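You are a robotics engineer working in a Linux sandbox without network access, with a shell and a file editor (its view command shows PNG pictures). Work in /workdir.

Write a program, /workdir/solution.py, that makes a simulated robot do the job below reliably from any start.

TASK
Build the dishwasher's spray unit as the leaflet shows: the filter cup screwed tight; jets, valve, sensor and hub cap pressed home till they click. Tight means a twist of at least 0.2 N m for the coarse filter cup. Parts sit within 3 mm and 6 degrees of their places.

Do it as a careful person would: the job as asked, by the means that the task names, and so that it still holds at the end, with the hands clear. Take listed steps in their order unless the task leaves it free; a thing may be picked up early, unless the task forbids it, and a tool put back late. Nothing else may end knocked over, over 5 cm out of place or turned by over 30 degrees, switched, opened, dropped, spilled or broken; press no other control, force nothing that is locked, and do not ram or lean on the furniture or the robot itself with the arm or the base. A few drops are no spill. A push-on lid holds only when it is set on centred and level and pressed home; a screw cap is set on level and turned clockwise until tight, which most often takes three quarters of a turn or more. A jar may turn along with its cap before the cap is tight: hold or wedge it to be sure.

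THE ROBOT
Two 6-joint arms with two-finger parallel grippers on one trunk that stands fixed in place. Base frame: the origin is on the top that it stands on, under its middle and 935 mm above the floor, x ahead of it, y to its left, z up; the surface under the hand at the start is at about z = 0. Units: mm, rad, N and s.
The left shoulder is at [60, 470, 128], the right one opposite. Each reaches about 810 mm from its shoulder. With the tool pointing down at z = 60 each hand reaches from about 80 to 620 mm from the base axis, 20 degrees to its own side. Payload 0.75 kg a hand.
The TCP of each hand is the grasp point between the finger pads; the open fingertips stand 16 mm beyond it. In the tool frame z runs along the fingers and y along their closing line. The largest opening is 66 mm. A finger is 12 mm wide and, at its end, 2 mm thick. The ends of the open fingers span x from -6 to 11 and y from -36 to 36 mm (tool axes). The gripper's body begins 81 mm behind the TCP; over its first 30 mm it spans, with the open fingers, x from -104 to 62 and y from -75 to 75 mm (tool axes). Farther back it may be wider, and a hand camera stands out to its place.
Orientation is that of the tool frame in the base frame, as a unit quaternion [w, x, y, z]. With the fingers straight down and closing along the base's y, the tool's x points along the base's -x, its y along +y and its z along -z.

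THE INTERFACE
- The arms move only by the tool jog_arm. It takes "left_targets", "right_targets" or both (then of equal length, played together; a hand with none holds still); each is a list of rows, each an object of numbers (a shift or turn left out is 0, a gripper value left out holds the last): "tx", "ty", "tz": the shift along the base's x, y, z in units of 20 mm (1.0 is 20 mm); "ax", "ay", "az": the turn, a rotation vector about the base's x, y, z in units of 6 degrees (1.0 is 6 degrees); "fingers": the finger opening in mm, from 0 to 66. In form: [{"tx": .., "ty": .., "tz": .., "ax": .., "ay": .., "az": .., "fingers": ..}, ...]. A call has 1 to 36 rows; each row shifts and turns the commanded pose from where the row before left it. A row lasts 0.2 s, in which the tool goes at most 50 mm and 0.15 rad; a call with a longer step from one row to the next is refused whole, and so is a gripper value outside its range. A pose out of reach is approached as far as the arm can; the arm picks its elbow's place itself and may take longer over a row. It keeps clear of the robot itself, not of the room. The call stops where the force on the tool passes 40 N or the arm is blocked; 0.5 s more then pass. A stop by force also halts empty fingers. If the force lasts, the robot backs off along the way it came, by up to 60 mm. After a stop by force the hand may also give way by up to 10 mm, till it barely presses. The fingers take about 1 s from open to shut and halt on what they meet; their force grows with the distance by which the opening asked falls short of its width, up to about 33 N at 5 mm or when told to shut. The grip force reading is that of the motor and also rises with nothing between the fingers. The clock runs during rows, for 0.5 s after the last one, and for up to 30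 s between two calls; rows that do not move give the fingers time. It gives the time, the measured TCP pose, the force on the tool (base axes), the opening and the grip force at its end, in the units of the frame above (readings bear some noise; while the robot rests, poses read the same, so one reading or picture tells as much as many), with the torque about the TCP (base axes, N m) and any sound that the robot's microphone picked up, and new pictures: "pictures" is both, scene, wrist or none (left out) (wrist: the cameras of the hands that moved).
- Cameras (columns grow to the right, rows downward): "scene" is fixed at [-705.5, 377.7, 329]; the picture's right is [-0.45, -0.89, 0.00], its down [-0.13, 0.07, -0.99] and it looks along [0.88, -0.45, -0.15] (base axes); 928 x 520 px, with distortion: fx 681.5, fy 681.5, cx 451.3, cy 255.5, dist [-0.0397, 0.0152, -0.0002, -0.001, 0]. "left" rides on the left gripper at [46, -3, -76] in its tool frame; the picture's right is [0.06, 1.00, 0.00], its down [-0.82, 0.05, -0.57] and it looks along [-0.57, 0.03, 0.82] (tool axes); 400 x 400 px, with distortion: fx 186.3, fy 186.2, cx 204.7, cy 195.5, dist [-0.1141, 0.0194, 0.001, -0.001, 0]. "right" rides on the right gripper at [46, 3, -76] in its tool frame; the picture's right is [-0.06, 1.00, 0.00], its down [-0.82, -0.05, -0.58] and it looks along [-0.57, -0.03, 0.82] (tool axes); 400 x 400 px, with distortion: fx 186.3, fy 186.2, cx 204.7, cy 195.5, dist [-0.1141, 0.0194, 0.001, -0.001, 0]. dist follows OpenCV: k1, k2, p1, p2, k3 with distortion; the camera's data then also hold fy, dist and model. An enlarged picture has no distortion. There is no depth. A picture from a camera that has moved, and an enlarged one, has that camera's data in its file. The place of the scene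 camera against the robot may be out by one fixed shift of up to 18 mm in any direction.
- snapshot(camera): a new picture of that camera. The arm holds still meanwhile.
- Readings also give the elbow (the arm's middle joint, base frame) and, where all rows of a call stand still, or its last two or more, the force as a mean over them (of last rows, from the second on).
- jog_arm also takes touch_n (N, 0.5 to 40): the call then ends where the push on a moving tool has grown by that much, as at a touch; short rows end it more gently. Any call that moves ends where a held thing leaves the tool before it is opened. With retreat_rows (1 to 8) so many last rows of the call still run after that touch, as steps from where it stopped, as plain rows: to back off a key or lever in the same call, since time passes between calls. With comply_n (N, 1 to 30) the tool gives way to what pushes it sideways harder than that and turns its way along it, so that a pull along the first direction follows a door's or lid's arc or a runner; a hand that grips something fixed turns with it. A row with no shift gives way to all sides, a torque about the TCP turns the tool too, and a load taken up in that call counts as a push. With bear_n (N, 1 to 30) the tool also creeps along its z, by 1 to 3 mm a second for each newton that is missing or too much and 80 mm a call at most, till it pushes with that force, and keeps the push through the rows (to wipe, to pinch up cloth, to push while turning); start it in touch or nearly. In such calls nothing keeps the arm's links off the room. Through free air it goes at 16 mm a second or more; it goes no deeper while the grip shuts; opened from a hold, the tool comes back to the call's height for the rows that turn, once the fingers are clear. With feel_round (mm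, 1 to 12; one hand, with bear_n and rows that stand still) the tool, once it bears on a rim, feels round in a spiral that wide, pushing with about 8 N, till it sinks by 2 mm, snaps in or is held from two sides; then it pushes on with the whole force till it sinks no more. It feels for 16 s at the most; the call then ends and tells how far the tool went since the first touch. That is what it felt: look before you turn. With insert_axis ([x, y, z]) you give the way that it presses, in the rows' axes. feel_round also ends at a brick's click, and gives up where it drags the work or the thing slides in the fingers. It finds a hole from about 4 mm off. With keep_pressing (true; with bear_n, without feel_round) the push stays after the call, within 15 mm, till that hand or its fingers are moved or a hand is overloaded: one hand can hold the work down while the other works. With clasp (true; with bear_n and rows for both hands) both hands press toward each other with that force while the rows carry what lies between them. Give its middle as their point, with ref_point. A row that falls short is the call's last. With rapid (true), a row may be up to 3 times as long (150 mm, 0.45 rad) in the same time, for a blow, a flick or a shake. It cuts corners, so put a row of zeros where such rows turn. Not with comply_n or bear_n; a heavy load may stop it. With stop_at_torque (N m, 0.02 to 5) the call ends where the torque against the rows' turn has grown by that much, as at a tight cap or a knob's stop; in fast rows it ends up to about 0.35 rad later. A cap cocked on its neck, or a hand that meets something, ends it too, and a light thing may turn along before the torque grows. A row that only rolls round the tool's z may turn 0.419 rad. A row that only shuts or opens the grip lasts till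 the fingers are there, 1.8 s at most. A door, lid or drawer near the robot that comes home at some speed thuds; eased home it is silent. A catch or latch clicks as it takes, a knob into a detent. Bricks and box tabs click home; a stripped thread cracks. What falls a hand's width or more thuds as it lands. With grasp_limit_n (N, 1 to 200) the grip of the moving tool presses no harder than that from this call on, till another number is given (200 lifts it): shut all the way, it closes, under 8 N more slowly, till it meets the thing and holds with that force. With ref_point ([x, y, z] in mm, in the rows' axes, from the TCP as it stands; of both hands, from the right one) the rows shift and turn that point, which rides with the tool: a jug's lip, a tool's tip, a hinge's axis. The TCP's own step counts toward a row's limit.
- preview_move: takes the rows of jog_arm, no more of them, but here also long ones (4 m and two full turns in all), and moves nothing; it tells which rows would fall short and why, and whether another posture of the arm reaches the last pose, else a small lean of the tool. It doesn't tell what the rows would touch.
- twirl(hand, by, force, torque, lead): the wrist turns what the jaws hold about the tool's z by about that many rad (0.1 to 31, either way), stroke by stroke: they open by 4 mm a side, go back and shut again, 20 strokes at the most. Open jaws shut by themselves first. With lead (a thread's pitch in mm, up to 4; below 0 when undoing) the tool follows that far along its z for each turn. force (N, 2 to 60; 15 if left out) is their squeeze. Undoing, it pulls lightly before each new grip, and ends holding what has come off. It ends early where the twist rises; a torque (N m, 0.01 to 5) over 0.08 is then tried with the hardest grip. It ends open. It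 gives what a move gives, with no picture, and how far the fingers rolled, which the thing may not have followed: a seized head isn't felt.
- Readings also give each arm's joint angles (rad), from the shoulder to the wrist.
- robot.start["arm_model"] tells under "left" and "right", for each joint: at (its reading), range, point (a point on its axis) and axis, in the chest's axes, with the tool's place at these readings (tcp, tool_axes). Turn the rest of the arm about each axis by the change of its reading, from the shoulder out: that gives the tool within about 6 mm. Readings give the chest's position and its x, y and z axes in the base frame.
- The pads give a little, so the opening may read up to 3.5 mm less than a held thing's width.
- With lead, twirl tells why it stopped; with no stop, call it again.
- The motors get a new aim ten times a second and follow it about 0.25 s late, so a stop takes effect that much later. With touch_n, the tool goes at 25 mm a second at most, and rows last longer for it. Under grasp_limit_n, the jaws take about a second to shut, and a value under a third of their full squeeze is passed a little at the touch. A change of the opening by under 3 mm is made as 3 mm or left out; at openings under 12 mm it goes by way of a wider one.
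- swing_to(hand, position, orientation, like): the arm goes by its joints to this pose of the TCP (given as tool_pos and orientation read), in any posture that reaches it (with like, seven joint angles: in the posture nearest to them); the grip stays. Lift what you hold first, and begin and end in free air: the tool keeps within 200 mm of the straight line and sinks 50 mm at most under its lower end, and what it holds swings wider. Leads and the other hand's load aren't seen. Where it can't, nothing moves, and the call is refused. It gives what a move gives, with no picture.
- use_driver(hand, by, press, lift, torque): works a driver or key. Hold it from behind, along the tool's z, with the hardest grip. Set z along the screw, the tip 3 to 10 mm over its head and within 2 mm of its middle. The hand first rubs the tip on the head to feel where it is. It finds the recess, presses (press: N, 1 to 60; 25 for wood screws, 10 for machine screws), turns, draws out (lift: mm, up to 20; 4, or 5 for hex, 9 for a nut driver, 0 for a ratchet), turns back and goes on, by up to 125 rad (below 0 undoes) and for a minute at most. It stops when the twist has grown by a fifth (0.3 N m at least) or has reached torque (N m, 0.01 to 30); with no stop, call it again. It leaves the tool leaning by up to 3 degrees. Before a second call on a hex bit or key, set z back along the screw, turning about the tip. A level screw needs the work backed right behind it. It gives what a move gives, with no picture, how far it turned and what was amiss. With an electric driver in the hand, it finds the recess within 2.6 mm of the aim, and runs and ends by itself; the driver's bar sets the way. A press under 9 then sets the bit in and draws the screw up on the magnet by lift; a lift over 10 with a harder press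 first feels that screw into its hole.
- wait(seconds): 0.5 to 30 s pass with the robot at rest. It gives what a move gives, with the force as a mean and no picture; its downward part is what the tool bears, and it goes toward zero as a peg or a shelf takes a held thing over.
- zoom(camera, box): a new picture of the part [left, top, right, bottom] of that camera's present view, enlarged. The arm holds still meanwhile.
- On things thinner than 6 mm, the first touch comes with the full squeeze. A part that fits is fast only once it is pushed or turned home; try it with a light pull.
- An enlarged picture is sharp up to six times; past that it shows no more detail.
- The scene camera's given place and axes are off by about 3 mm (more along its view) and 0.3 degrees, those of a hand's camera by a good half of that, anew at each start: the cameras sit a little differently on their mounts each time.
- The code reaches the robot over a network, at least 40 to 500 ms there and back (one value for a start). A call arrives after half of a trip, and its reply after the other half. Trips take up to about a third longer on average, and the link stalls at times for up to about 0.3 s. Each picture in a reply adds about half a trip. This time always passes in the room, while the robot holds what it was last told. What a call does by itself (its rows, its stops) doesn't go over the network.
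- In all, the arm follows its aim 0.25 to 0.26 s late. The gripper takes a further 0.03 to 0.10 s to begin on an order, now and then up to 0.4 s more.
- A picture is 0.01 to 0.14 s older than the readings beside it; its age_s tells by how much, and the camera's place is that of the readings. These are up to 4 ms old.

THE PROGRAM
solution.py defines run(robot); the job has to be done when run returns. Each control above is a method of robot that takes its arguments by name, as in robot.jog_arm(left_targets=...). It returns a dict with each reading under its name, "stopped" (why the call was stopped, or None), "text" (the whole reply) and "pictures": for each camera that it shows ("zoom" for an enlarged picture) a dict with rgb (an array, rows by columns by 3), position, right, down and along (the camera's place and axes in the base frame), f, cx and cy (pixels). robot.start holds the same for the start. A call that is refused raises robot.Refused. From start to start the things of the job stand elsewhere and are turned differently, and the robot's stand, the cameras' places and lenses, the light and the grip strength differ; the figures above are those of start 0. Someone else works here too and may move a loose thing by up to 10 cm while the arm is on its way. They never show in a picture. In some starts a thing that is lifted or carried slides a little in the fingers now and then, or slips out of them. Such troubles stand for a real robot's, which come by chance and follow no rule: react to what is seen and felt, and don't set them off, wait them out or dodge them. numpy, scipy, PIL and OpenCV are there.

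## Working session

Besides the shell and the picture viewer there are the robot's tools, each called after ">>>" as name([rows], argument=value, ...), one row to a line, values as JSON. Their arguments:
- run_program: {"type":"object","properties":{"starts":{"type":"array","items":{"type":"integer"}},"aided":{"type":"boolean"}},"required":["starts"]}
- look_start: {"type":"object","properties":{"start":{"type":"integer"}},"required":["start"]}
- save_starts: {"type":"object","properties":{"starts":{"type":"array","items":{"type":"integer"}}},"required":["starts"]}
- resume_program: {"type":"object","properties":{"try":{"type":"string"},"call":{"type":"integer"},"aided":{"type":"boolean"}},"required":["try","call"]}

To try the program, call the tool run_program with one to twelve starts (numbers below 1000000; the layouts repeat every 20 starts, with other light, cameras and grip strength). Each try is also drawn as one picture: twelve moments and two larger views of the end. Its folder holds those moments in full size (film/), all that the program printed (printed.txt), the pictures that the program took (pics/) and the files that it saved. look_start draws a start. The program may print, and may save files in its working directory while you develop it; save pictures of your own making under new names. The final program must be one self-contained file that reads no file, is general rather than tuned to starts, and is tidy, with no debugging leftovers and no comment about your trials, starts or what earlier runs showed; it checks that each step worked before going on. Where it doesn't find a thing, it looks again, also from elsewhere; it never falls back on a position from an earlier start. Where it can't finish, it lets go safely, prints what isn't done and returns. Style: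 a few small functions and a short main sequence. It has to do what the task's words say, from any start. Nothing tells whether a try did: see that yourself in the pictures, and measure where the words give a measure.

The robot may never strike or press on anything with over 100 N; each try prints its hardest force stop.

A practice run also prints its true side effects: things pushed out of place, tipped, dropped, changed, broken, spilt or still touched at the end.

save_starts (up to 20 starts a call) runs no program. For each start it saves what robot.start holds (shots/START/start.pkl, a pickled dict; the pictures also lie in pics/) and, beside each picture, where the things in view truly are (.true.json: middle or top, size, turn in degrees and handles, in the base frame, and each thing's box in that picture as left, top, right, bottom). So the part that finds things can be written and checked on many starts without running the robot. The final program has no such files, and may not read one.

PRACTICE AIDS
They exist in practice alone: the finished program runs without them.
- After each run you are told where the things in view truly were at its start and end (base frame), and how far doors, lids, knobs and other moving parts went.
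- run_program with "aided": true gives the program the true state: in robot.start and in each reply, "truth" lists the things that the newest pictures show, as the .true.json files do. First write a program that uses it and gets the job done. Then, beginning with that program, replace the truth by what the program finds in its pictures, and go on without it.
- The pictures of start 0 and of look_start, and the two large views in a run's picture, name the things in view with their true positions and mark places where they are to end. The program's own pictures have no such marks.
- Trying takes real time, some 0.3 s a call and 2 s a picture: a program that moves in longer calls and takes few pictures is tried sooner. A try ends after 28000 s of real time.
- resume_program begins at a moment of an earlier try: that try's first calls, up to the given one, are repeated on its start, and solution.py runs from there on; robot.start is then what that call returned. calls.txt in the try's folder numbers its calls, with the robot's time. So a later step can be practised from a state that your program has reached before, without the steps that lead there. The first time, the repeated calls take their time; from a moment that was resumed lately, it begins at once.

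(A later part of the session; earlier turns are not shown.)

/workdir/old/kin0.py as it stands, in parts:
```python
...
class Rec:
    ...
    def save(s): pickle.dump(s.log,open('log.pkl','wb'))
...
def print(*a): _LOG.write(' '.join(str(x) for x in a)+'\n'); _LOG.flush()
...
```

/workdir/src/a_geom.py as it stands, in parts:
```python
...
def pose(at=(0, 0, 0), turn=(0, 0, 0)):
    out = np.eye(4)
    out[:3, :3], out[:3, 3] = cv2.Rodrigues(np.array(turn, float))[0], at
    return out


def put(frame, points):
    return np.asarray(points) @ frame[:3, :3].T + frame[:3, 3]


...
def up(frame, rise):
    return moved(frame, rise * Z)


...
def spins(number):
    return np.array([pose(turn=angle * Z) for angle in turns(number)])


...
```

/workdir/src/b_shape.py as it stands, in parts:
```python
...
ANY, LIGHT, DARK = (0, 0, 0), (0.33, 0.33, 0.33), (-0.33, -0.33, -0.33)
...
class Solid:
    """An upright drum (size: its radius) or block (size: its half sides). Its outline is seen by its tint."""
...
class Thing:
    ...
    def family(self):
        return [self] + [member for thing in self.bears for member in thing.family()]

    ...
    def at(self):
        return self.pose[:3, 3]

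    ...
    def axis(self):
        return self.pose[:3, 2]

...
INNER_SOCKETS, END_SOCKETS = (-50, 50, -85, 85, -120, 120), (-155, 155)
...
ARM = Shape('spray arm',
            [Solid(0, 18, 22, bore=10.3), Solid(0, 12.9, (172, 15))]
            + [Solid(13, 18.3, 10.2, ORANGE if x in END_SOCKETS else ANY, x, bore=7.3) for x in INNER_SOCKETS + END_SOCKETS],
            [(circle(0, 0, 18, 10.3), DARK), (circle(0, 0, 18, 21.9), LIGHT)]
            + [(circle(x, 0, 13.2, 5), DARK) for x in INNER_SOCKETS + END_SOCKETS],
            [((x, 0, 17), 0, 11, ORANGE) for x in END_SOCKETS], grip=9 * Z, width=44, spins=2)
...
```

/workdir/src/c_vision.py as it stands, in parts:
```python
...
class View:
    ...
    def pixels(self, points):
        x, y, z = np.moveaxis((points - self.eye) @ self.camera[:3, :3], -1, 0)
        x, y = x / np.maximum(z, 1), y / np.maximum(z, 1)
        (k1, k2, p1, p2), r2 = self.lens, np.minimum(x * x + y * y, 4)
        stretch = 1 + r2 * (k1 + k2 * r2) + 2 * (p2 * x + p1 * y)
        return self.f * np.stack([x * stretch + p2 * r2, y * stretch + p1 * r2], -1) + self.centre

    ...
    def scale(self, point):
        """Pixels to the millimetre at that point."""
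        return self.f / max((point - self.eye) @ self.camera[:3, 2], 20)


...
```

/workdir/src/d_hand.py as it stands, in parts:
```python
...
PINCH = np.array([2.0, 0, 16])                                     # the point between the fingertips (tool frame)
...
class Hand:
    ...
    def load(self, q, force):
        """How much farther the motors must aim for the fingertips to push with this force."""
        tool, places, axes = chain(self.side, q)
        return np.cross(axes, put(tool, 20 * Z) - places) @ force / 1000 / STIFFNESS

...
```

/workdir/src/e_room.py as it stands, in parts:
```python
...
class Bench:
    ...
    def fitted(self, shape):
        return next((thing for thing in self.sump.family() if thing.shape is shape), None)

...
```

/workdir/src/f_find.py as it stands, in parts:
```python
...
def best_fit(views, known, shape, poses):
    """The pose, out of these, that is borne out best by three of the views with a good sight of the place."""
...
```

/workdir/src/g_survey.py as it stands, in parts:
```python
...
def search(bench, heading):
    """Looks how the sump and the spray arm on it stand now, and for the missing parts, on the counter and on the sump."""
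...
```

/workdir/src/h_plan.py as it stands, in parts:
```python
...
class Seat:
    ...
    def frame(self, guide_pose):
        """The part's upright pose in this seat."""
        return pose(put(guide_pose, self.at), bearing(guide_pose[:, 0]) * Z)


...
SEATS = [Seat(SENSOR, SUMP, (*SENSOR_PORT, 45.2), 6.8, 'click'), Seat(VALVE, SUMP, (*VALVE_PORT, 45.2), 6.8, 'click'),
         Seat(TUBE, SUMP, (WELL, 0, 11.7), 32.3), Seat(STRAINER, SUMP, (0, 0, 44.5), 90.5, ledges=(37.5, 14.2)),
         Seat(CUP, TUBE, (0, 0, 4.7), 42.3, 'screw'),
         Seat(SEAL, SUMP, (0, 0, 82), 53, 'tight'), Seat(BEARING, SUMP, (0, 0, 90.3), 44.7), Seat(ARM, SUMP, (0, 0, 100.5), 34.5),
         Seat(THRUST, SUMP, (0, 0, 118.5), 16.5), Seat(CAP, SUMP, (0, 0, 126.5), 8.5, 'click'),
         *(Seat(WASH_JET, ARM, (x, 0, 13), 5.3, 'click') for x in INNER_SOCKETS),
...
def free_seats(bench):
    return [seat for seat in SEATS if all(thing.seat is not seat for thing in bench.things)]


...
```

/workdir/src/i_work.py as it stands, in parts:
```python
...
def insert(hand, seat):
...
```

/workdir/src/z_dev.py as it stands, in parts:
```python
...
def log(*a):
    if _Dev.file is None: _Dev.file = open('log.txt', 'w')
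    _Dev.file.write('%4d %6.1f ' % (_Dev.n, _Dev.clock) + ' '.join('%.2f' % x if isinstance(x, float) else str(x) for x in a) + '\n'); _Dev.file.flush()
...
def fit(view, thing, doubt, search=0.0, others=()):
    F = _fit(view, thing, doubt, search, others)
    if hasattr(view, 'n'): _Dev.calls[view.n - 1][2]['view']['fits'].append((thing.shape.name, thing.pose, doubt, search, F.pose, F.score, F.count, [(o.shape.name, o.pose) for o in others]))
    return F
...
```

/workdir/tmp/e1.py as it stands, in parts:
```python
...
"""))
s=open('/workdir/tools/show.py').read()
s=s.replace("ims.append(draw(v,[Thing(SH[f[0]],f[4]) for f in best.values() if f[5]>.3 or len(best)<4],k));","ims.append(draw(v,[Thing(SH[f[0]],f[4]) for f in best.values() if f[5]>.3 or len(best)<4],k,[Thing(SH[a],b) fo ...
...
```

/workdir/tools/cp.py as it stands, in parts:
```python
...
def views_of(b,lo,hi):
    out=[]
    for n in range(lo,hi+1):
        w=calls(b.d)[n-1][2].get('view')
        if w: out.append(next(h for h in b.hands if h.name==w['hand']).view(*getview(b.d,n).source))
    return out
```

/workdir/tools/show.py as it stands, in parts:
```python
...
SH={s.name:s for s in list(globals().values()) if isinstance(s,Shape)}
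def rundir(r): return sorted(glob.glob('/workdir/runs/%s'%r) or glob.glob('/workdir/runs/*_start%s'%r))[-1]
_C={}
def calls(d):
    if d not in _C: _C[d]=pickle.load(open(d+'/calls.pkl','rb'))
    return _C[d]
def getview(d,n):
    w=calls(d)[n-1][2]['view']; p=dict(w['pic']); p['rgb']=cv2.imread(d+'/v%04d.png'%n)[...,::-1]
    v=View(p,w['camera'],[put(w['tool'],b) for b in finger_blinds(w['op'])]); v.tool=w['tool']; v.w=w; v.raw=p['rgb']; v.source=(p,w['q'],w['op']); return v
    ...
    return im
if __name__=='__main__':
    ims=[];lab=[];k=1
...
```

View /workdir/tmp/a.png

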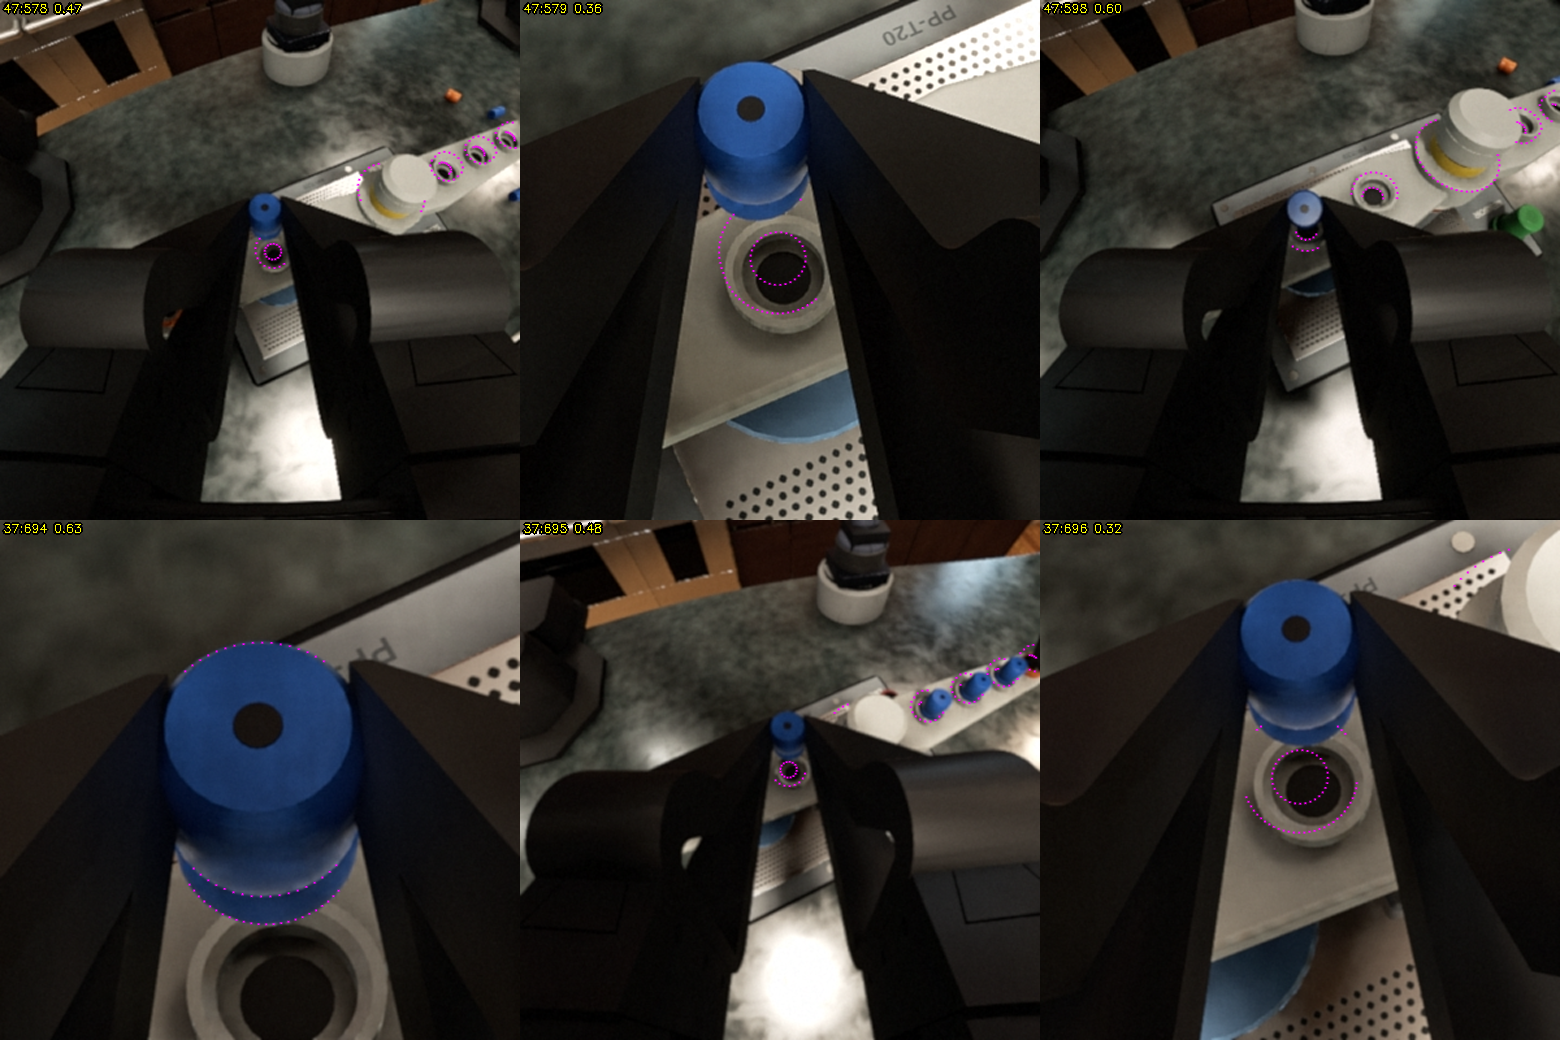

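```bash
cd /workdir && cat > tools/closefit.py <<'E'
import sys; sys.argv,args=sys.argv[:1],sys.argv[1:]
exec(open('/workdir/tools/show.py').read().split("if __name__")[0])
out=[]
for d in sorted(glob.glob('/workdir/runs/'+args[0])):
    for n,c in enumerate(calls(d),1):
        w=c[2].get('view')
        if not w: continue
        for f in w['fits']:
            if np.ndim(f[2])==1 and tuple(f[2][:3])==(.8,.8,.8):
                v=getview(d,n); sh=SH[f[0]]; oth=[Thing(SH[a],b) for a,b in f[7]]
                tip=put(v.tool,PINCH); spot=min((s.at for s in SEATS if s.guide is sh),key=lambda a:norm((put(f[1],a)-tip)[:2]))
                A=fit(v,Thing(sh,f[1]),f[2],0,oth)
                B=fit(v,Thing(sh,f[1]),(2,2,.8,.002,.002,.002),5,oth)
                out.append((d.split('start')[-1],n,f[0],A.score,A.count,B.score,B.count,put(B.pose,spot)-put(A.pose,spot),put(A.pose,spot)-put(f[1],spot)))
pickle.dump(out,open('/workdir/tmp/closefit%s.pkl'%args[0][:3],'wb'))
print(len(out))
for o in out:
    if norm(o[7][:2])>.7 or max(o[3],o[5])<.45: print(o[0],o[1],o[2],'%.2f %d | %.2f %d'%o[3:7],o[7],o[8])
E
(python3 tools/closefit.py '028*' > tmp/c28.txt & python3 tools/closefit.py '027*' > tmp/c27.txt; wait); cat tmp/c28.txt tmp/c27.txt
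```

```text
358
36 191 filter tube 0.02 36 | 0.05 35 [-0.32 -0.41  0.  ] [ 0.04 -0.1  -0.  ]
36 397 sump 0.00 0 | 0.00 0 [0. 0. 0.] [0. 0. 0.]
37 383 sump 0.00 0 | 0.00 0 [0. 0. 0.] [0. 0. 0.]
37 429 sump 0.33 57 | 0.42 56 [-0.14  0.25 -0.16] [-0.19  0.69  0.62]
37 696 spray arm 0.32 76 | 0.73 82 [ 2.85  1.88 -0.77] [-0.05  0.36 -0.25]
37 925 sump 0.40 18 | 0.44 17 [ 0.03  0.23 -0.07] [-0.24  0.27  0.3 ]
38 219 filter tube 0.44 149 | 0.42 149 [ 0.06  0.01 -0.13] [0.59 0.07 1.17]
38 455 sump 0.00 0 | 0.00 0 [0. 0. 0.] [0. 0. 0.]
38 496 sump 0.40 44 | 0.40 44 [ 0.01  0.01 -0.03] [ 0.14 -0.03  0.61]
38 868 spray arm 0.35 47 | 0.36 46 [-0.   -0.11  0.03] [ 0.14 -0.72 -0.27]
38 937 sump 0.00 0 | 0.00 0 [0. 0. 0.] [0. 0. 0.]
38 939 spray arm 0.43 133 | 0.62 134 [ 0.39  1.09 -1.67] [0.3  0.49 0.73]
39 284 filter tube 0.00 0 | 0.00 0 [0. 0. 0.] [0. 0. 0.]
39 509 sump 0.00 0 | 0.00 0 [0. 0. 0.] [0. 0. 0.]
39 974 sump 0.00 0 | 0.00 0 [0. 0. 0.] [0. 0. 0.]
39 976 spray arm 0.32 173 | 0.32 173 [-0.01 -0.    0.  ] [ 0.01 -0.09 -0.5 ]
41 295 filter tube 0.00 0 | 0.00 0 [0. 0. 0.] [0. 0. 0.]
41 512 sump 0.00 0 | 0.00 0 [0. 0. 0.] [0. 0. 0.]
41 794 spray arm 0.61 155 | 0.47 158 [-3.19  0.61 -0.83] [ 0.94 -0.11  0.77]
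43 205 filter tube 0.03 102 | 0.19 146 [-4.56 -2.5   0.01] [ 0.12 -0.26 -0.03]
43 529 sump 0.00 0 | 0.00 0 [0. 0. 0.] [0. 0. 0.]
43 572 sump 0.36 42 | 0.34 44 [-0.05  0.02  0.06] [-0.53 -0.06  0.13]
44 212 filter tube 0.00 0 | 0.00 0 [0. 0. 0.] [0. 0. 0.]
44 426 sump 0.00 0 | 0.00 0 [0. 0. 0.] [0. 0. 0.]
44 449 sump 0.40 110 | 0.40 110 [ 0.    0.01 -0.02] [0.04 0.02 0.53]
44 570 spray arm 0.29 48 | 0.88 56 [ 1.62  1.25 -0.56] [-0.03 -0.13  0.01]
44 740 spray arm 0.42 27 | 0.69 27 [-1.52 -2.14 -0.02] [-0.39  0.39 -0.06]
45 197 filter tube 0.00 0 | 0.00 0 [0. 0. 0.] [0. 0. 0.]
45 381 sump 0.00 0 | 0.00 0 [0. 0. 0.] [0. 0. 0.]
45 404 sump 0.43 92 | 0.43 92 [ 0.01  0.03 -0.04] [0.02 0.36 0.58]
45 423 sump 0.40 46 | 0.44 44 [-0.1   0.15 -0.11] [-0.02  0.63  0.34]
45 834 spray arm 0.38 113 | 0.68 116 [0.76 1.44 0.06] [-0.67 -0.84  0.24]
46 222 filter tube 0.14 41 | 0.31 52 [ 1.12 -0.77  0.04] [-0.45 -0.02  0.04]
46 605 sump 0.00 0 | 0.00 0 [0. 0. 0.] [0. 0. 0.]
46 1027 sump 0.00 0 | 0.00 0 [0. 0. 0.] [0. 0. 0.]
47 499 sump 0.00 0 | 0.00 0 [0. 0. 0.] [0. 0. 0.]
47 579 spray arm 0.36 67 | 0.87 78 [ 3.58 -0.52 -0.65] [ 0.26  0.12 -0.24]
47 727 spray arm 0.48 45 | 0.43 54 [ 1.63 -0.01  0.53] [ 0.18 -0.45 -0.13]
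210
26 208 filter tube 0.39 156 | 0.39 156 [0.01 0.01 0.01] [0.7  0.7  0.68]
26 428 sump 0.00 0 | 0.00 0 [0. 0. 0.] [0. 0. 0.]
26 863 sump 0.00 0 | 0.00 0 [0. 0. 0.] [0. 0. 0.]
27 135 sump 0.32 63 | 0.32 63 [ 0.33  0.16 -0.11] [1.41 0.42 0.11]
28 403 sump 0.00 0 | 0.00 0 [0. 0. 0.] [0. 0. 0.]
28 536 spray arm 0.33 45 | 0.82 46 [ 1.17  2.5  -0.1 ] [ 0.05 -0.47 -0.13]
29 607 sump 0.00 0 | 0.00 0 [0. 0. 0.] [0. 0. 0.]
30 189 filter tube 0.00 0 | 0.00 0 [0. 0. 0.] [0. 0. 0.]
31 202 filter tube 0.00 0 | 0.00 0 [0. 0. 0.] [0. 0. 0.]
31 239 sump 0.49 56 | 0.58 55 [-0.4   0.84  0.48] [-0.66  0.17  0.08]
31 405 sump 0.00 0 | 0.00 0 [0. 0. 0.] [0. 0. 0.]
31 428 sump 0.37 123 | 0.36 123 [ 0.    0.01 -0.04] [-0.45  0.11  0.82]
32 204 filter tube 0.02 40 | 0.02 39 [-0.06  0.13 -0.  ] [-0.05  0.08  0.01]
33 439 sump 0.00 0 | 0.00 0 [0. 0. 0.] [0. 0. 0.]
33 711 spray arm 0.53 59 | 0.82 62 [-0.9   0.31 -0.58] [ 0.2  -0.55  0.21]
33 960 sump 0.00 0 | 0.00 0 [0. 0. 0.] [0. 0. 0.]
34 350 sump 0.00 0 | 0.00 0 [0. 0. 0.] [0. 0. 0.]
35 212 filter tube 0.00 0 | 0.00 0 [0. 0. 0.] [0. 0. 0.]
```

```bash
cd /workdir && python3 tools/show.py k=1.2 '028_start38:' 867-868 '028_start39:' 975-976 '028_start47:' 726-727; ./rg 028_start38 850 872 | grep -v push | cut -c1-140;  ./rg 028_start39 970 980 | cut -c1-140
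```

```text
852 prop left [0.1 0.1 1 0 0 0 ]
854 see drive jet 0.60 61
854 in hand [0.6 -0.1 -1 0 -0.6 -0.1]
854 disc drive jet [2.9 2.6 2.5] [0.5] facing 0.94 
855 see spray arm 0.40 32 [0.2 -1.1 -0.4 0.6 0.1 -0.2]
856 close spray arm 0.87 48 [-0.5 1.3 -0.1 0 0 0 ]
857 above [0.4 -0.2 0 0.1 -0.1 -0.1]
858 lower 2.30 [0 -0.2 1.5 0.1 0.1 0.1] [0.3, 1.2, -1.0]
866 see drive jet 0.89 21
866 in hand [1.1 -0.1 0.3 0 0 0 ]
866 disc drive jet [2.9 2.6 2.5 3.4] [0.5] facing 0.94 
867 see spray arm 0.33 46 [-0.2 -0.5 -0.1 0.5 0.1 -0.5]
868 close spray arm 0.35 47 [0.1 -0.7 -0.2 0 0 0 ]
872 FITTED drive jet False 0.72 92 [0.3 0 0.4 0.6 -2.8 0 ] guide 0.73 82 [2.6 1.2 -1.5]
872 === step cpu 238
970 FITTED drive jet True 0.87 90 [0.5 0 0 -0.3 -1.4 0 ] guide 0.94 63 [0.7 -0.4 -1 ]
970 === step cpu 281
973 see sump 0.76 83 [0.8 1.3 -0.5 0 0 0.1]
974 close sump 0.00 0 [0 0 0 0 0 0.]
975 see spray arm 0.41 119 [-2.5 0.4 -1.2 -0.6 -0.2 -0.4]
976 close spray arm 0.32 173 [0 -0.1 -0.5 0 0 0 ]
976 arm angle 0.92
978 END real 2306 cpu 282
```

View /workdir/tmp/a.png

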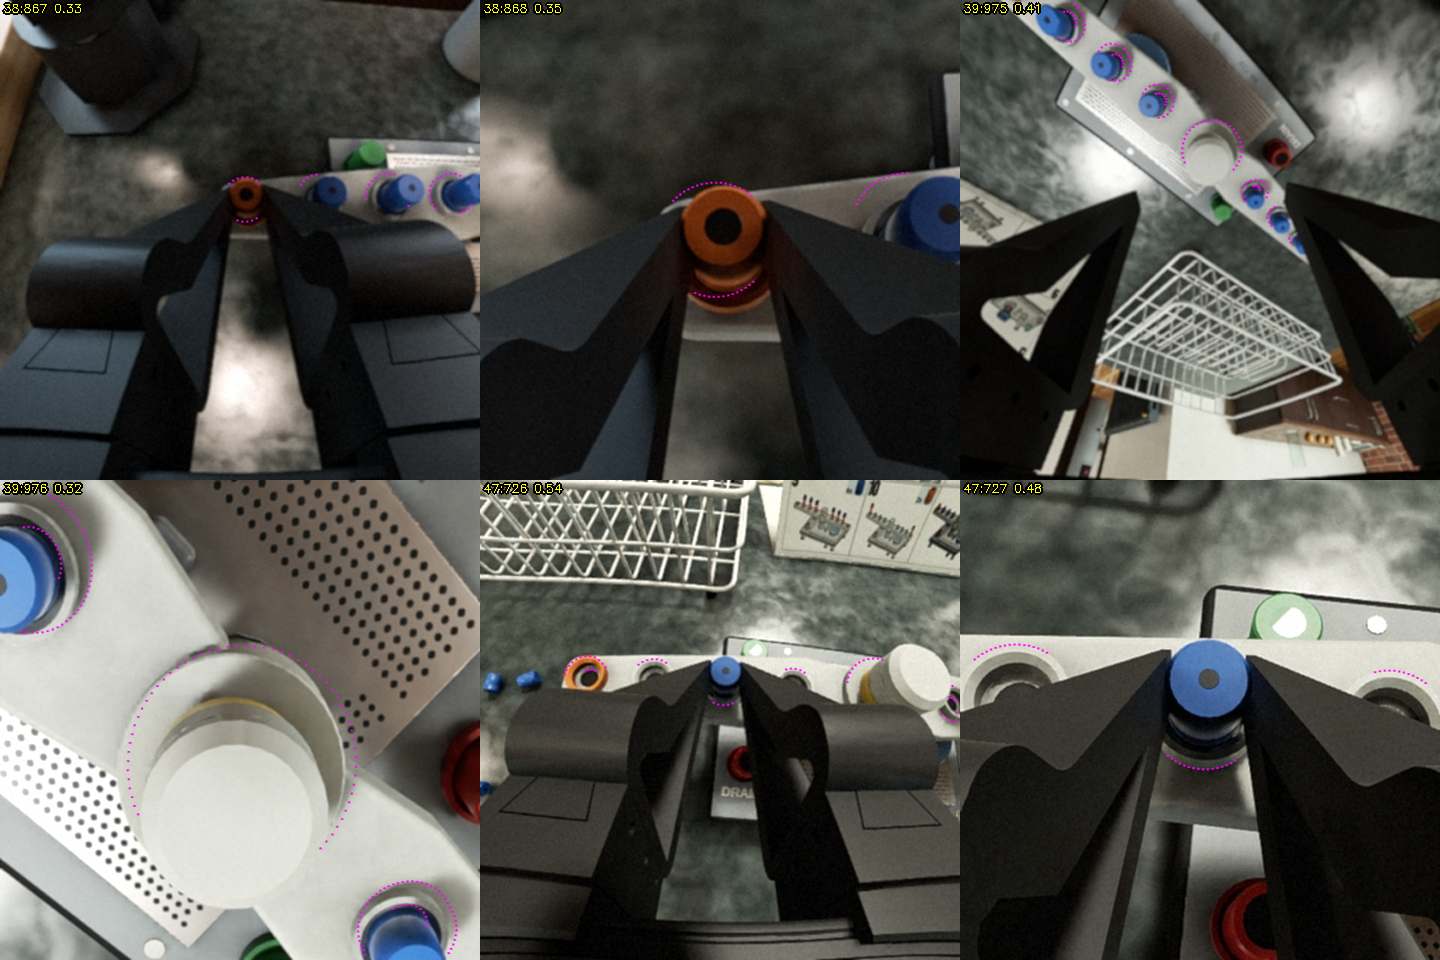

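```bash
cd /workdir && cat > tools/widefit.py <<'E'
import sys; sys.argv,args=sys.argv[:1],sys.argv[1:]
exec(open('/workdir/tools/show.py').read().split("if __name__")[0])
from dataclasses import replace
out=[]
def variant(pose_,oth,jets,body):
    so=list(ARM.solids); rest=oth
    if body: so[1]=replace(so[1],tint=body)
    if jets:
        J=[t for t in oth if 'jet' in t.shape.name and abs(t.at[2]-113.5)<.6 and t.axis[2]>.9999]
        for t in J:
            x=min(INNER_SOCKETS+END_SOCKETS,key=lambda x:norm(put(pose_,(x,0,13))-t.at))
            so.append(Solid(19,32,7,t.shape.solids[0].tint,x,bevel=.9))
        rest=[t for t in oth if t not in J]
    return replace(ARM,solids=so),rest
for d in sorted(glob.glob('/workdir/runs/'+args[0])):
    C=calls(d)
    for n,c in enumerate(C,1):
        w=c[2].get('view')
        if not w: continue
        for f in w['fits']:
            if f[0]=='spray arm' and np.ndim(f[2])==1 and tuple(f[2][:3])==(.8,.8,.8):
                v=getview(d,n); oth=[Thing(SH[a],b) for a,b in f[7]]
                tip=put(v.tool,PINCH); spot=np.add(min((s.at for s in SEATS if s.guide is ARM),key=lambda a:norm((put(f[1],a)-tip)[:2])),(0,0,5))
                sh,rest=variant(f[1],oth,1,None)
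                R=max(fit(v,Thing(sh,f[1]),(2,2,.8,.002,.002,.002),s,rest) for s in (0,5))
                wv=getview(d,n-1); g=wv.w['fits'][0]; oth=[Thing(SH[a],b) for a,b in g[7]]; row=[]
                for jets,body in ((0,None),(1,None),(1,ANY),(1,LIGHT)):
                    sh,rest=variant(g[1],oth,jets,body)
                    F=fit(wv,Thing(sh,g[1]),g[2],g[3],rest)
                    row+=[F.score,norm(v.pixels(put(F.pose,spot))-v.pixels(put(R.pose,spot)))/v.scale(put(R.pose,spot))]
                out.append((int(d.split('start')[-1]),n,R.score,*row))
out=np.array(out); np.save('/workdir/tmp/wide%s.npy'%args[0][:3],out)
E
(python3 tools/widefit.py '028*' & python3 tools/widefit.py '027*'; wait); python3 - <<'E'
import numpy as np
np.set_printoptions(precision=2,suppress=True,linewidth=200)
o=np.vstack([np.load('/workdir/tmp/wide02%d.npy'%k) for k in (7,8)]); print(len(o), np.percentile(o[:,2],(0,2,5,20,50)))
g=o[o[:,2]>.55]
for k in range(4): print(k,'score',np.percentile(o[:,3+2*k],(0,2,5,20,50)),'err',np.percentile(g[:,4+2*k],(50,80,95,98,100)))
print(o[(o[:,2]<.55)|(o[:,[6,8,10]].max(1)>2)])
E
```

```text
261 [0.34 0.51 0.59 0.68 0.8 ]
0 score [0.33 0.41 0.46 0.58 0.72] err [0.38 0.61 0.98 1.98 3.95]
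1 score [0.36 0.46 0.49 0.58 0.69] err [0.38 0.55 0.92 1.04 3.95]
2 score [0.29 0.39 0.44 0.52 0.6 ] err [0.38 0.55 0.94 1.11 4.01]
3 score [0.3  0.39 0.42 0.5  0.6 ] err [0.38 0.55 0.97 1.14 4.73]
[[ 26.   540.     0.88   0.58   0.37   0.58   0.37   0.39   3.1    0.43   0.29]
 [ 28.   536.     0.84   0.54   2.38   0.53   2.58   0.45   2.31   0.43   1.49]
 [ 37.   927.     0.48   0.47   0.9    0.46   0.8    0.41   0.81   0.41   0.84]
 [ 39.   976.     0.49   0.41   2.49   0.49   0.31   0.44   0.34   0.43   0.31]
 [ 41.   906.     0.5    0.46   1.5    0.52   0.94   0.48   1.04   0.47   1.03]
 [ 43.   949.     0.53   0.58   0.34   0.54   0.44   0.47   0.36   0.45   0.37]
 [ 43.   976.     0.45   0.52   0.54   0.48   0.61   0.44   0.6    0.42   0.62]
 [ 44.   570.     0.88   0.35   2.     0.36   2.     0.29   2.78   0.3    4.73]
 [ 44.   873.     0.54   0.45   2.07   0.57   0.07   0.52   0.16   0.48   0.07]
 [ 45.   834.     0.34   0.38   1.29   0.5    1.54   0.44   1.45   0.42   1.51]
 [ 47.   579.     0.87   0.47   3.95   0.47   3.95   0.36   4.01   0.34   3.92]
 [ 47.   727.     0.49   0.54   0.49   0.54   0.45   0.45   0.34   0.43   0.41]]
```

```bash
cd /workdir && grep -H -E "TROUBLE|\* .*(leaves|left the|slip|thud)" runs/028*/log.txt runs/027*/log.txt | sed 's/runs.02._start//; s/.log.txt//' | cut -c1-170 | awk -F: '{c[$1]++; if (c[$1]<=7) print}' | head -90
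```

```text
37: 712 1392.6 TROUBLE the wash jet is not as it was in the fingers
38: 590 1409.2 TROUBLE the spray arm is not where it was
39: 119  257.4 TROUBLE the valve is not where it was
39: 208  406.2    * jog_arm stopped in row 10 (right hand): the held thing left the tool; the commanded pose is now the measured one heard: thud | stopped in row 10 (righ
39: 208  406.2 TROUBLE stopped in row 10 (right hand): the held thing left the tool; the commanded pose is now the measured one
40: 198  360.3    * jog_arm stopped in row 6 (right hand): the held thing left the tool; the commanded pose is now the measured one stopped in row 6 (right hand): the hel
40: 198  360.3 TROUBLE stopped in row 6 (right hand): the held thing left the tool; the commanded pose is now the measured one
40: 242  428.6 TROUBLE the fingers do not get round the filter cup
40: 404  697.3    * jog_arm stopped in row 1 (left hand): the held thing left the tool; the commanded pose is now the measured one stopped in row 1 (left hand): the held 
40: 404  697.3 TROUBLE stopped in row 1 (left hand): the held thing left the tool; the commanded pose is now the measured one
40: 443  763.7 TROUBLE the hub seal is not where it was
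40: 479  812.6 TROUBLE the hub seal is not to be found
41: 163  346.1 TROUBLE the valve is not where it was
42: 290  573.8    * jog_arm stopped in row 3 (left hand): the held thing left the tool; the commanded pose is now the measured one stopped in row 3 (left hand): the held 
42: 291  574.6    * jog_arm stopped in row 1 (left hand): the held thing left the tool; the commanded pose is now the measured one stopped in row 1 (left hand): the held 
42: 291  574.6 TROUBLE stopped in row 1 (left hand): the held thing left the tool; the commanded pose is now the measured one
42: 329  633.9 TROUBLE the hub seal is not to be found
42: 365  693.2 TROUBLE the hub seal is not to be found
42: 401  752.3 TROUBLE the hub seal is not to be found
42: 437  810.3 TROUBLE the hub seal is not to be found
43: 364  635.0 TROUBLE the bearing ring is not where it was
43: 402  692.6 TROUBLE the right hand did not arrive
43: 442  755.1 TROUBLE the right hand did not arrive
46: 330  670.2    * jog_arm stopped in row 3 (left hand): the held thing left the tool; the commanded pose is now the measured one stopped in row 3 (left hand): the held 
46: 331  671.8    * jog_arm stopped in row 3 (left hand): the held thing left the tool; the commanded pose is now the measured one stopped in row 3 (left hand): the held 
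46: 331  671.8 TROUBLE stopped in row 3 (left hand): the held thing left the tool; the commanded pose is now the measured one
46: 454  862.6 TROUBLE the bearing ring is not where it was
46: 490  917.5 TROUBLE the bearing ring is not to be found
47: 210  395.1 TROUBLE the fingers do not get round the filter cup
47: 221  419.3 TROUBLE the fingers do not get round the filter cup
47: 225  427.0 TROUBLE the right hand did not arrive
47: 677 1197.9 TROUBLE the spray arm is not where it was
47:1017 1934.8    * jog_arm stopped in row 6 (left hand): the held thing left the tool; the commanded pose is now the measured one stopped in row 6 (left hand): the held 
47:1017 1934.8 TROUBLE stopped in row 6 (left hand): the held thing left the tool; the commanded pose is now the measured one
26: 483  960.0 TROUBLE the wash jet is not where it was
27: 159  273.1 TROUBLE the sensor is not home
27: 197  332.8 TROUBLE the sensor is not where it was
27: 236  400.6 TROUBLE the sensor is not where it was
27: 274  468.2 TROUBLE the sensor is not where it was
28: 672 1466.8 TROUBLE no way to take the wash jet to its place
29: 334  686.9 TROUBLE the hub seal is not home
29: 360  729.6 TROUBLE the hub seal is not home
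29: 420  832.5 TROUBLE the hub seal is not home
29:1011 2157.1 TROUBLE the spray arm is not where it was
30: 375  769.1 TROUBLE no way to take the wash jet to its place
31: 537 1028.4 TROUBLE the wash jet is not where it was
31: 638 1263.7 TROUBLE the wash jet is not where it was
31: 678 1353.8 TROUBLE the wash jet is not where it was
31: 735 1539.8 TROUBLE the wash jet is not where it was
31: 791 1759.0 TROUBLE the wash jet is not where it was
32: 366  724.1 TROUBLE no way to take the spray arm to its place
32: 369  729.7 TROUBLE no way to take the spray arm to its place
32: 404  778.9 TROUBLE no way to take the spray arm to its place
32: 440  838.2 TROUBLE no way to take the spray arm to its place
33: 107  214.8 TROUBLE the valve is not where it was
34: 728 1440.7 TROUBLE the right hand did not arrive
34: 733 1455.7 TROUBLE stopped in row 23 (right hand): the force on the tool passed its limit at 40 N (the readings are from after the stop); the commanded pose is now th
34: 772 1533.0 TROUBLE the right hand did not arrive
34: 812 1615.4 TROUBLE the right hand did not arrive
35: 369  713.4 TROUBLE no way to take the wash jet to its place
```

```bash
cd /workdir && cat tools/refind.py | head -30; cat tools/cp.py | head -20; grep -H "found" runs/028*/log.txt runs/027*/log.txt | sed 's/runs.02._start//; s/.log.txt//' | awk '{printf "%s%s ", $1,$2}'
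```

```text
"""refind.py GLOB: redo the survey's finding offline; maps -> tmp/a.png"""
import sys; sys.path.insert(0,'/workdir/tools')
from cp import *
ims=[]
for d in sorted(sum([glob.glob('/workdir/runs/'+g) for g in sys.argv[1:]],[])):
    n=int(sorted(glob.glob(d+'/s0*.pkl'))[0][-8:-4]); b=load(d.split('/')[-1],n); V=views_of(b,1,n); b.loose=[]; b.clutter=UNSEEN; L.clear(); t=time.time()
    find_parts(b,V,[ARM]); b.clutter=find_clutter(V,b.things); find_parts(b,V,KIT)
    print(d[-12:],len(b.loose),[s.name for s in dict.fromkeys(KIT) if b.lacks(s)],'%.0fs'%(time.time()-t),flush=True)
    o=''
    for sh in dict.fromkeys(KIT):
        c=[a for a in L if a[1]==sh.name and a[5]]; k=KIT.count(sh); f=lambda a:'%d/%d'%(a[2],a[3]*100); w=lambda a:a[2]*a[3]**4
        if len(c)>=k and (c[k-1][3]<.62 or c[k-1][2]<15 or len(c)>k and w(c[k])>.25*w(c[k-1])): o+=' %s %s (%s)'%(sh.name,f(c[k-1]),f(c[k]) if len(c)>k else '')
    if o: print('     ',o)
    im=cv2.cvtColor(np.clip(top_view(V,[],10,LIGHT),0,255).astype(np.uint8),cv2.COLOR_GRAY2BGR); px=lambda p: ((p[:,:2]-COUNTER[0,0,:2])/CELL).round().astype(np.int32)
    u=px(b.clutter)
    for k in (0,1): im[np.maximum(u[:,0]-k,0),u[:,1]]=im[np.maximum(u[:,0]-k,0),np.maximum(u[:,1]-1,0)]=np.c_[255*(b.clutter[:,2]<110),0*u[:,0],255*(b.clutter[:,2]>60)]
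    for p in b.things:
        for so in p.shape.solids: cv2.polylines(im,[cv2.convexHull(px(put(p.pose,so.corners()))[:,::-1].copy())],True,(0,255,0))
    ims.append(np.ascontiguousarray(im[::-1,::-1]))
cv2.imwrite('/workdir/tmp/a.png',mont(ims,3))
"""load(run, n) -> Bench restored from a checkpoint, offline"""
import sys,time; sys.path.insert(0,'/workdir/tools')
import show
from show import *
L=[]; show.log=lambda *a: L.append(a)
src=open('/workdir/src/z_dev.py').read()
exec('import pickle as _pickle\n'+src[src.index('def g6'):src.index('class _Spy')]+src[src.index('def tell'):src.index('def crop')]+src[src.index('def _pack'):src.index('def checkpoint')]+src[src.index('def restore'):src.index('_init = ')],show.__dict__)
from show import *
class R:
    class Refused(Exception): pass
    def __init__(s,start): s.start=start
def load(run,n=None):
    d=rundir(run); b=Bench(R(pickle.load(open(d+'/start.pkl','rb')))); f=sorted(glob.glob(d+'/s0*.pkl')+glob.glob(d+'/s1*.pkl'))
    f=[x for x in f if n is None or int(x[-8:-4])<=n][-1]; show.restore(b,f); b.d=d; return b
def at_call(b,n):
    for c in calls(b.d)[:n]: b.readings.update({k:v for k,v in c[2].items() if k.startswith(('left','right'))})
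def plot(b,tools=(),out='/workdir/tmp/a.png',k=1.0):
    W=int(1300*k);H=int(800*k); im=np.full((H,W,3),255,np.uint8); px=lambda p:np.c_[(600-p[:,1])*k,(750-p[:,0])*k].round().astype(np.int32)
    for p,u in zip(b.clutter,px(b.clutter)): cv2.circle(im,tuple(u.tolist()),2,(int(255-p[2]*.9),150,int(p[2]*.9)),-1)
    for t in b.things:
36:72 37:72 38:72 39:72 39:155 39:245 40:72 40:235 40:279 40:441 40:479 40:479 40:515 40:515 40:551 40:551 40:587 41:74 41:199 42:72 42:329 42:329 42:365 42:365 42:401 42:401 42:437 42:437 42:473 42:473 43:72 43:400 43:440 43:480 44:72 45:72 46:74 46:368 46:490 46:490 46:526 47:72 47:262 47:10531985.0 26:72 26:519 27:72 27:195 27:233 27:272 28:72 29:72 29:396 29:456 30:72 31:72 31:573 31:673 31:714 31:771 32:70 32:404 32:440 33:72 33:143 34:72 34:770 34:810 35:70 
```

```bash
cd /workdir && cat > tools/inseat.py <<'E'
import sys,re; sys.path.insert(0,'/workdir/tools')
from cp import *
for d in sorted(sum([glob.glob('/workdir/runs/'+g) for g in sys.argv[1:]],[])):
    last=None
    for n in sorted({int(l[:4]) for l in open(d+'/log.txt') if ' found ' in l}):
        b=load(d.split('/')[-1],max(n,80))
        key=len(b.sump.family())
        if key==last and not re.search('4[02]$',d): continue
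        last=key; V=views_of(b,max(n-35,1),n) if n>80 else views_of(b,1,36); o=''
        free=free_seats(b); filled=[t.seat for t in b.things if t.seat]; lastshape=filled and max(filled,key=SEATS.index).shape
        for seat in SEATS:
            if not (seat in free and seat.shape is free[0].shape or seat in filled and seat.shape is lastshape): continue
            known=[t for t in b.things if t.seat is not seat]; fr=seat.frame(b.fitted(seat.guide).pose); top=up(fr,seat.mouth-2)
            A=best_fit(V,known,seat.shape,[fr]); B=best_fit(V,known,seat.shape,[top,*(top@spins(8)@pose(turn=.5*Y))])
            o+=' %s%s %d(%.0f)/%d(%.0f)'%(seat.shape.name.split()[0] if 'hub' not in seat.shape.name and 'filter' not in seat.shape.name else seat.shape.name.split()[1],'-' if seat in free else '+',A.score*100,norm(A.pose[:3,3]-fr[:3,3]),B.score*100,norm(B.pose[:3,3]-top[:3,3]))
        print(d[-2:],n,o,flush=True)
E
(python3 tools/inseat.py '028*' > tmp/c28.txt & python3 tools/inseat.py '027*' > tmp/c27.txt; wait); cat tmp/c28.txt tmp/c27.txt
```

```text
36 72  sensor- 27(4)/45(4)
37 72  sensor- 36(3)/42(4)
38 72  sensor- 0(0)/0(0)
39 72  sensor- 39(4)/41(4)
39 155  sensor+ 85(0)/71(5) valve- 53(4)/56(7)
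39 245  tube+ 72(1)/43(10) strainer- 37(18)/43(15)
40 72  sensor- 30(4)/36(4)
40 235  strainer+ 82(1)/44(6) cup- 10(15)/8(21)
40 279  strainer+ 82(1)/40(9) cup- 13(10)/10(24)
40 441  cup+ 84(1)/29(13) seal- 36(12)/50(5)
40 479  cup+ 75(2)/25(22) seal- 51(4)/54(4)
40 515  cup+ 73(3)/32(17) seal- 51(6)/56(9)
40 551  cup+ 88(1)/25(16) seal- 44(6)/54(9)
40 587  cup+ 81(3)/27(15) seal- 41(6)/51(4)
41 74  sensor- 27(1)/36(4)
41 199  sensor+ 91(2)/70(6) valve- 54(4)/63(7)
42 72  sensor- 31(5)/36(6)
42 329  cup+ 90(4)/31(14) seal- 41(5)/75(1)
42 365  cup+ 89(5)/36(17) seal- 42(7)/74(1)
42 401  cup+ 83(3)/31(16) seal- 36(1)/64(1)
42 437  cup+ 93(0)/31(17) seal- 39(5)/78(1)
42 473  cup+ 90(1)/31(17) seal- 40(10)/79(1)
43 72  sensor- 11(3)/29(5)
43 400  seal+ 72(1)/38(4) bearing- 57(1)/45(6)
44 72  sensor- 45(2)/40(5)
45 72  sensor- 15(10)/26(5)
46 74  sensor- 0(0)/19(6)
46 368  cup+ 89(3)/29(11) seal- 51(4)/34(8)
46 490  seal+ 72(1)/36(8) bearing- 46(6)/42(12)
47 72  sensor- 34(8)/43(5)
47 262  strainer+ 85(2)/46(8) cup- 11(13)/11(6)
47 1053  drive+ 59(1)/62(5) drive- 31(6)/47(5)
26 72  sensor- 15(6)/21(15)
26 519  cap+ 74(1)/59(5) wash- 20(5)/17(4) wash- 13(1)/9(2) wash- 16(4)/17(5) wash- 16(3)/21(3) wash- 22(4)/27(3) wash- 20(8)/17(4)
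27 72  sensor- 37(2)/40(5)
28 72  sensor- 56(4)/40(4)
29 72  sensor- 36(4)/39(6)
29 396  seal+ 45(6)/80(3) bearing- 44(18)/51(5)
29 456  cup+ 79(1)/30(16) seal- 41(1)/42(8)
30 72  sensor- 33(14)/51(7)
31 72  sensor- 46(4)/42(6)
31 573  wash- 14(1)/16(1) wash- 8(1)/7(1) wash- 12(0)/14(3) wash- 8(1)/8(0) wash- 12(3)/12(10) wash+ 73(2)/50(4)
31 673  wash- 12(3)/12(2) wash- 15(3)/13(5) wash- 10(3)/11(3) wash- 12(1)/12(3) wash+ 76(3)/69(3) wash+ 67(4)/54(7)
32 70  sensor- 33(1)/42(4)
32 404  bearing+ 82(0)/53(13) spray- 24(4)/30(12)
33 72  sensor- 34(4)/49(4)
33 143  sensor+ 81(1)/69(7) valve- 51(4)/57(5)
34 72  sensor- 0(0)/0(0)
34 770  wash- 8(5)/11(6) wash+ 73(2)/65(2) wash+ 76(5)/65(7) wash+ 73(4)/69(5) wash+ 56(7)/56(4) wash+ 78(6)/74(7)
35 70  sensor- 21(2)/36(4)
```

```bash
cd /workdir && for a in "39 196 208" "40 186 198" "47 1005 1017" "46 315 331" "46 440 530"; do set -- $a; echo "# $1"; ./rg 028_start$1 $2 $3 | cut -c1-130 | tail -12; done
```

```text
# 39
197 down [-0.4 -0.1 1.4 -0.1 0.1 0 ] [0.2, 0.1, 1.5]
200 FITTED filter tube True 0.75 296 [0 0 3.2 0.2 -0.5 -1.2] guide 0.73 55 [-0.1 0.1 -0.9]
200 === step cpu 65
200 plan strainer 1.20 (402,-387,up) > R18 > seat0
202 see strainer 0.83 238 [0 -0.1 0.1 0 0 0 ]
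204 at grasp [-0.5 -0.1 0.3 0 0 0.2]
205 grip 39.10 33.00
207 see strainer 0.88 230
207 in hand [-0.1 0.6 0.4 -0.1 -0.1 0.1]
207 plan strainer 0.74 R18 > seat0
208 * jog_arm stopped in row 10 (right hand): the held thing left the tool; the commanded pose is now the meas
208 TROUBLE stopped in row 10 (right hand): the held thing left the tool; the commanded pose is now the measur
# 40
187 FITTED strainer True 0.76 158 [0 0.1 0.3 -0.5 -0.1 0.2] guide 0.68 285 [0.3 -0.3 0.6]
187 === step cpu 48
187 plan filter cup 2.37 (242,-415,157) > R39 > seat0
189 see filter cup 0.78 69 [0 0 0 0 0 -0.]
194 at grasp [0.1 0 2.8 0 0 -0.1]
195 grip 55.80 32.10
197 see filter cup 0.62 53
197 in hand [2.7 0.2 2.8 -0.1 0 -0.2]
197 plan filter cup 1.01 R39 > seat0
198 * jog_arm stopped in row 6 (right hand): the held thing left the tool; the commanded pose is now the measu
198 TROUBLE stopped in row 6 (right hand): the held thing left the tool; the commanded pose is now the measure
# 47
1008 see drive jet 0.76 133 [0 0 0 0 0 0.]
1011 at grasp [-0.2 -0.1 -0.2 0 0.1 0.1]
1012 grip 12.50 32.40
1014 see drive jet 0.69 77
1014 in hand [0 0.4 0 0 0.1 0.1]
1014 plan drive jet 10.36 L90 > (110,135,-59) > R52 > seat155
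1016 see drive jet 0.71 77
1016 in hand [0 0 0 0 0.3 -0.1]
1017 * jog_arm stopped in row 6 (left hand): the held thing left the tool; the commanded pose is now the measu
1017 TROUBLE stopped in row 6 (left hand): the held thing left the tool; the commanded pose is now the measure
# 46
321 push 9 [0.8 0.3 49.5 -0.1 -0.2 0.1] [2.0, -6.7, 9.6] [0 0.1 0 ] [0.2, -0.7, -0.1]
322 push 12 [1.2 0.6 48.7 0.1 -0.1 0.1] [-1.4, 0.7, 6.7] [0 0.1 0 ] [0.5, 0.1, 0.3]
323 push 15 [1 0.9 47.3 0.3 -0.2 0.1] [-0.8, -0.1, 9.9] [0 0.1 0 ] [1.3, 0.3, 0.3]
324 push 18 [1.1 1.3 45.1 0.4 -0.3 0.1] [-0.4, -2.0, 13.9] [0 0.1 0 ] [0.5, 0.2, 1.1]
325 push 18 [1.2 1.3 44.9 0.4 -0.2 0.1] [0.7, -3.8, 16.0] [0 0.1 0 ] [0.1, 0.4, -0.6]
326 push 21 [1.3 1.3 44.8 0.2 -0.2 0.1] [1.6, -7.2, 21.4] [0.1 0.1 -0.1] [0.3, -0.2, 0.3]
327 push 24 [1.3 1.3 44.5 0.3 -0.2 0.1] [1.8, -7.8, 23.3] [0.1 0.1 0 ] [0.8, -0.5, -0.5]
328 push 27 [1.1 1.3 44 0.4 -0.3 0.1] [1.6, -6.4, 25.4] [0.1 0.1 0 ] [0.2, 0.4, 0.6]
329 push 30 [1.3 2.1 39.2 1 -0.2 0.1] [1.3, -5.6, 24.7] [0.1 0.1 0 ] [0.9, 0.1, 0.8]
330 * jog_arm stopped in row 3 (left hand): the held thing left the tool; the commanded pose is now the measur
331 * jog_arm stopped in row 3 (left hand): the held thing left the tool; the commanded pose is now the measur
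331 TROUBLE stopped in row 3 (left hand): the held thing left the tool; the commanded pose is now the measured
# 46
454 see bearing ring 0.09 358 [0 0 0 0 0 -0.]
454 TROUBLE the bearing ring is not where it was
490 sump again [0.1 0.2 0 0 0 0.2]
490 found 11 ['bearing ring']
490 === step cpu 96
490 TROUBLE the bearing ring is not to be found
526 sump again [0.9 0.1 0 0 0 0 ]
526 found 12 []
526 === step cpu 103
526 plan bearing ring 0.71 (188,-523,up) > R18 > seat0
528 see bearing ring 0.70 391 [0 0 0 0 0 -0.]
530 at grasp [-0.4 -0.1 -1.2 0 0.1 0.2]
```

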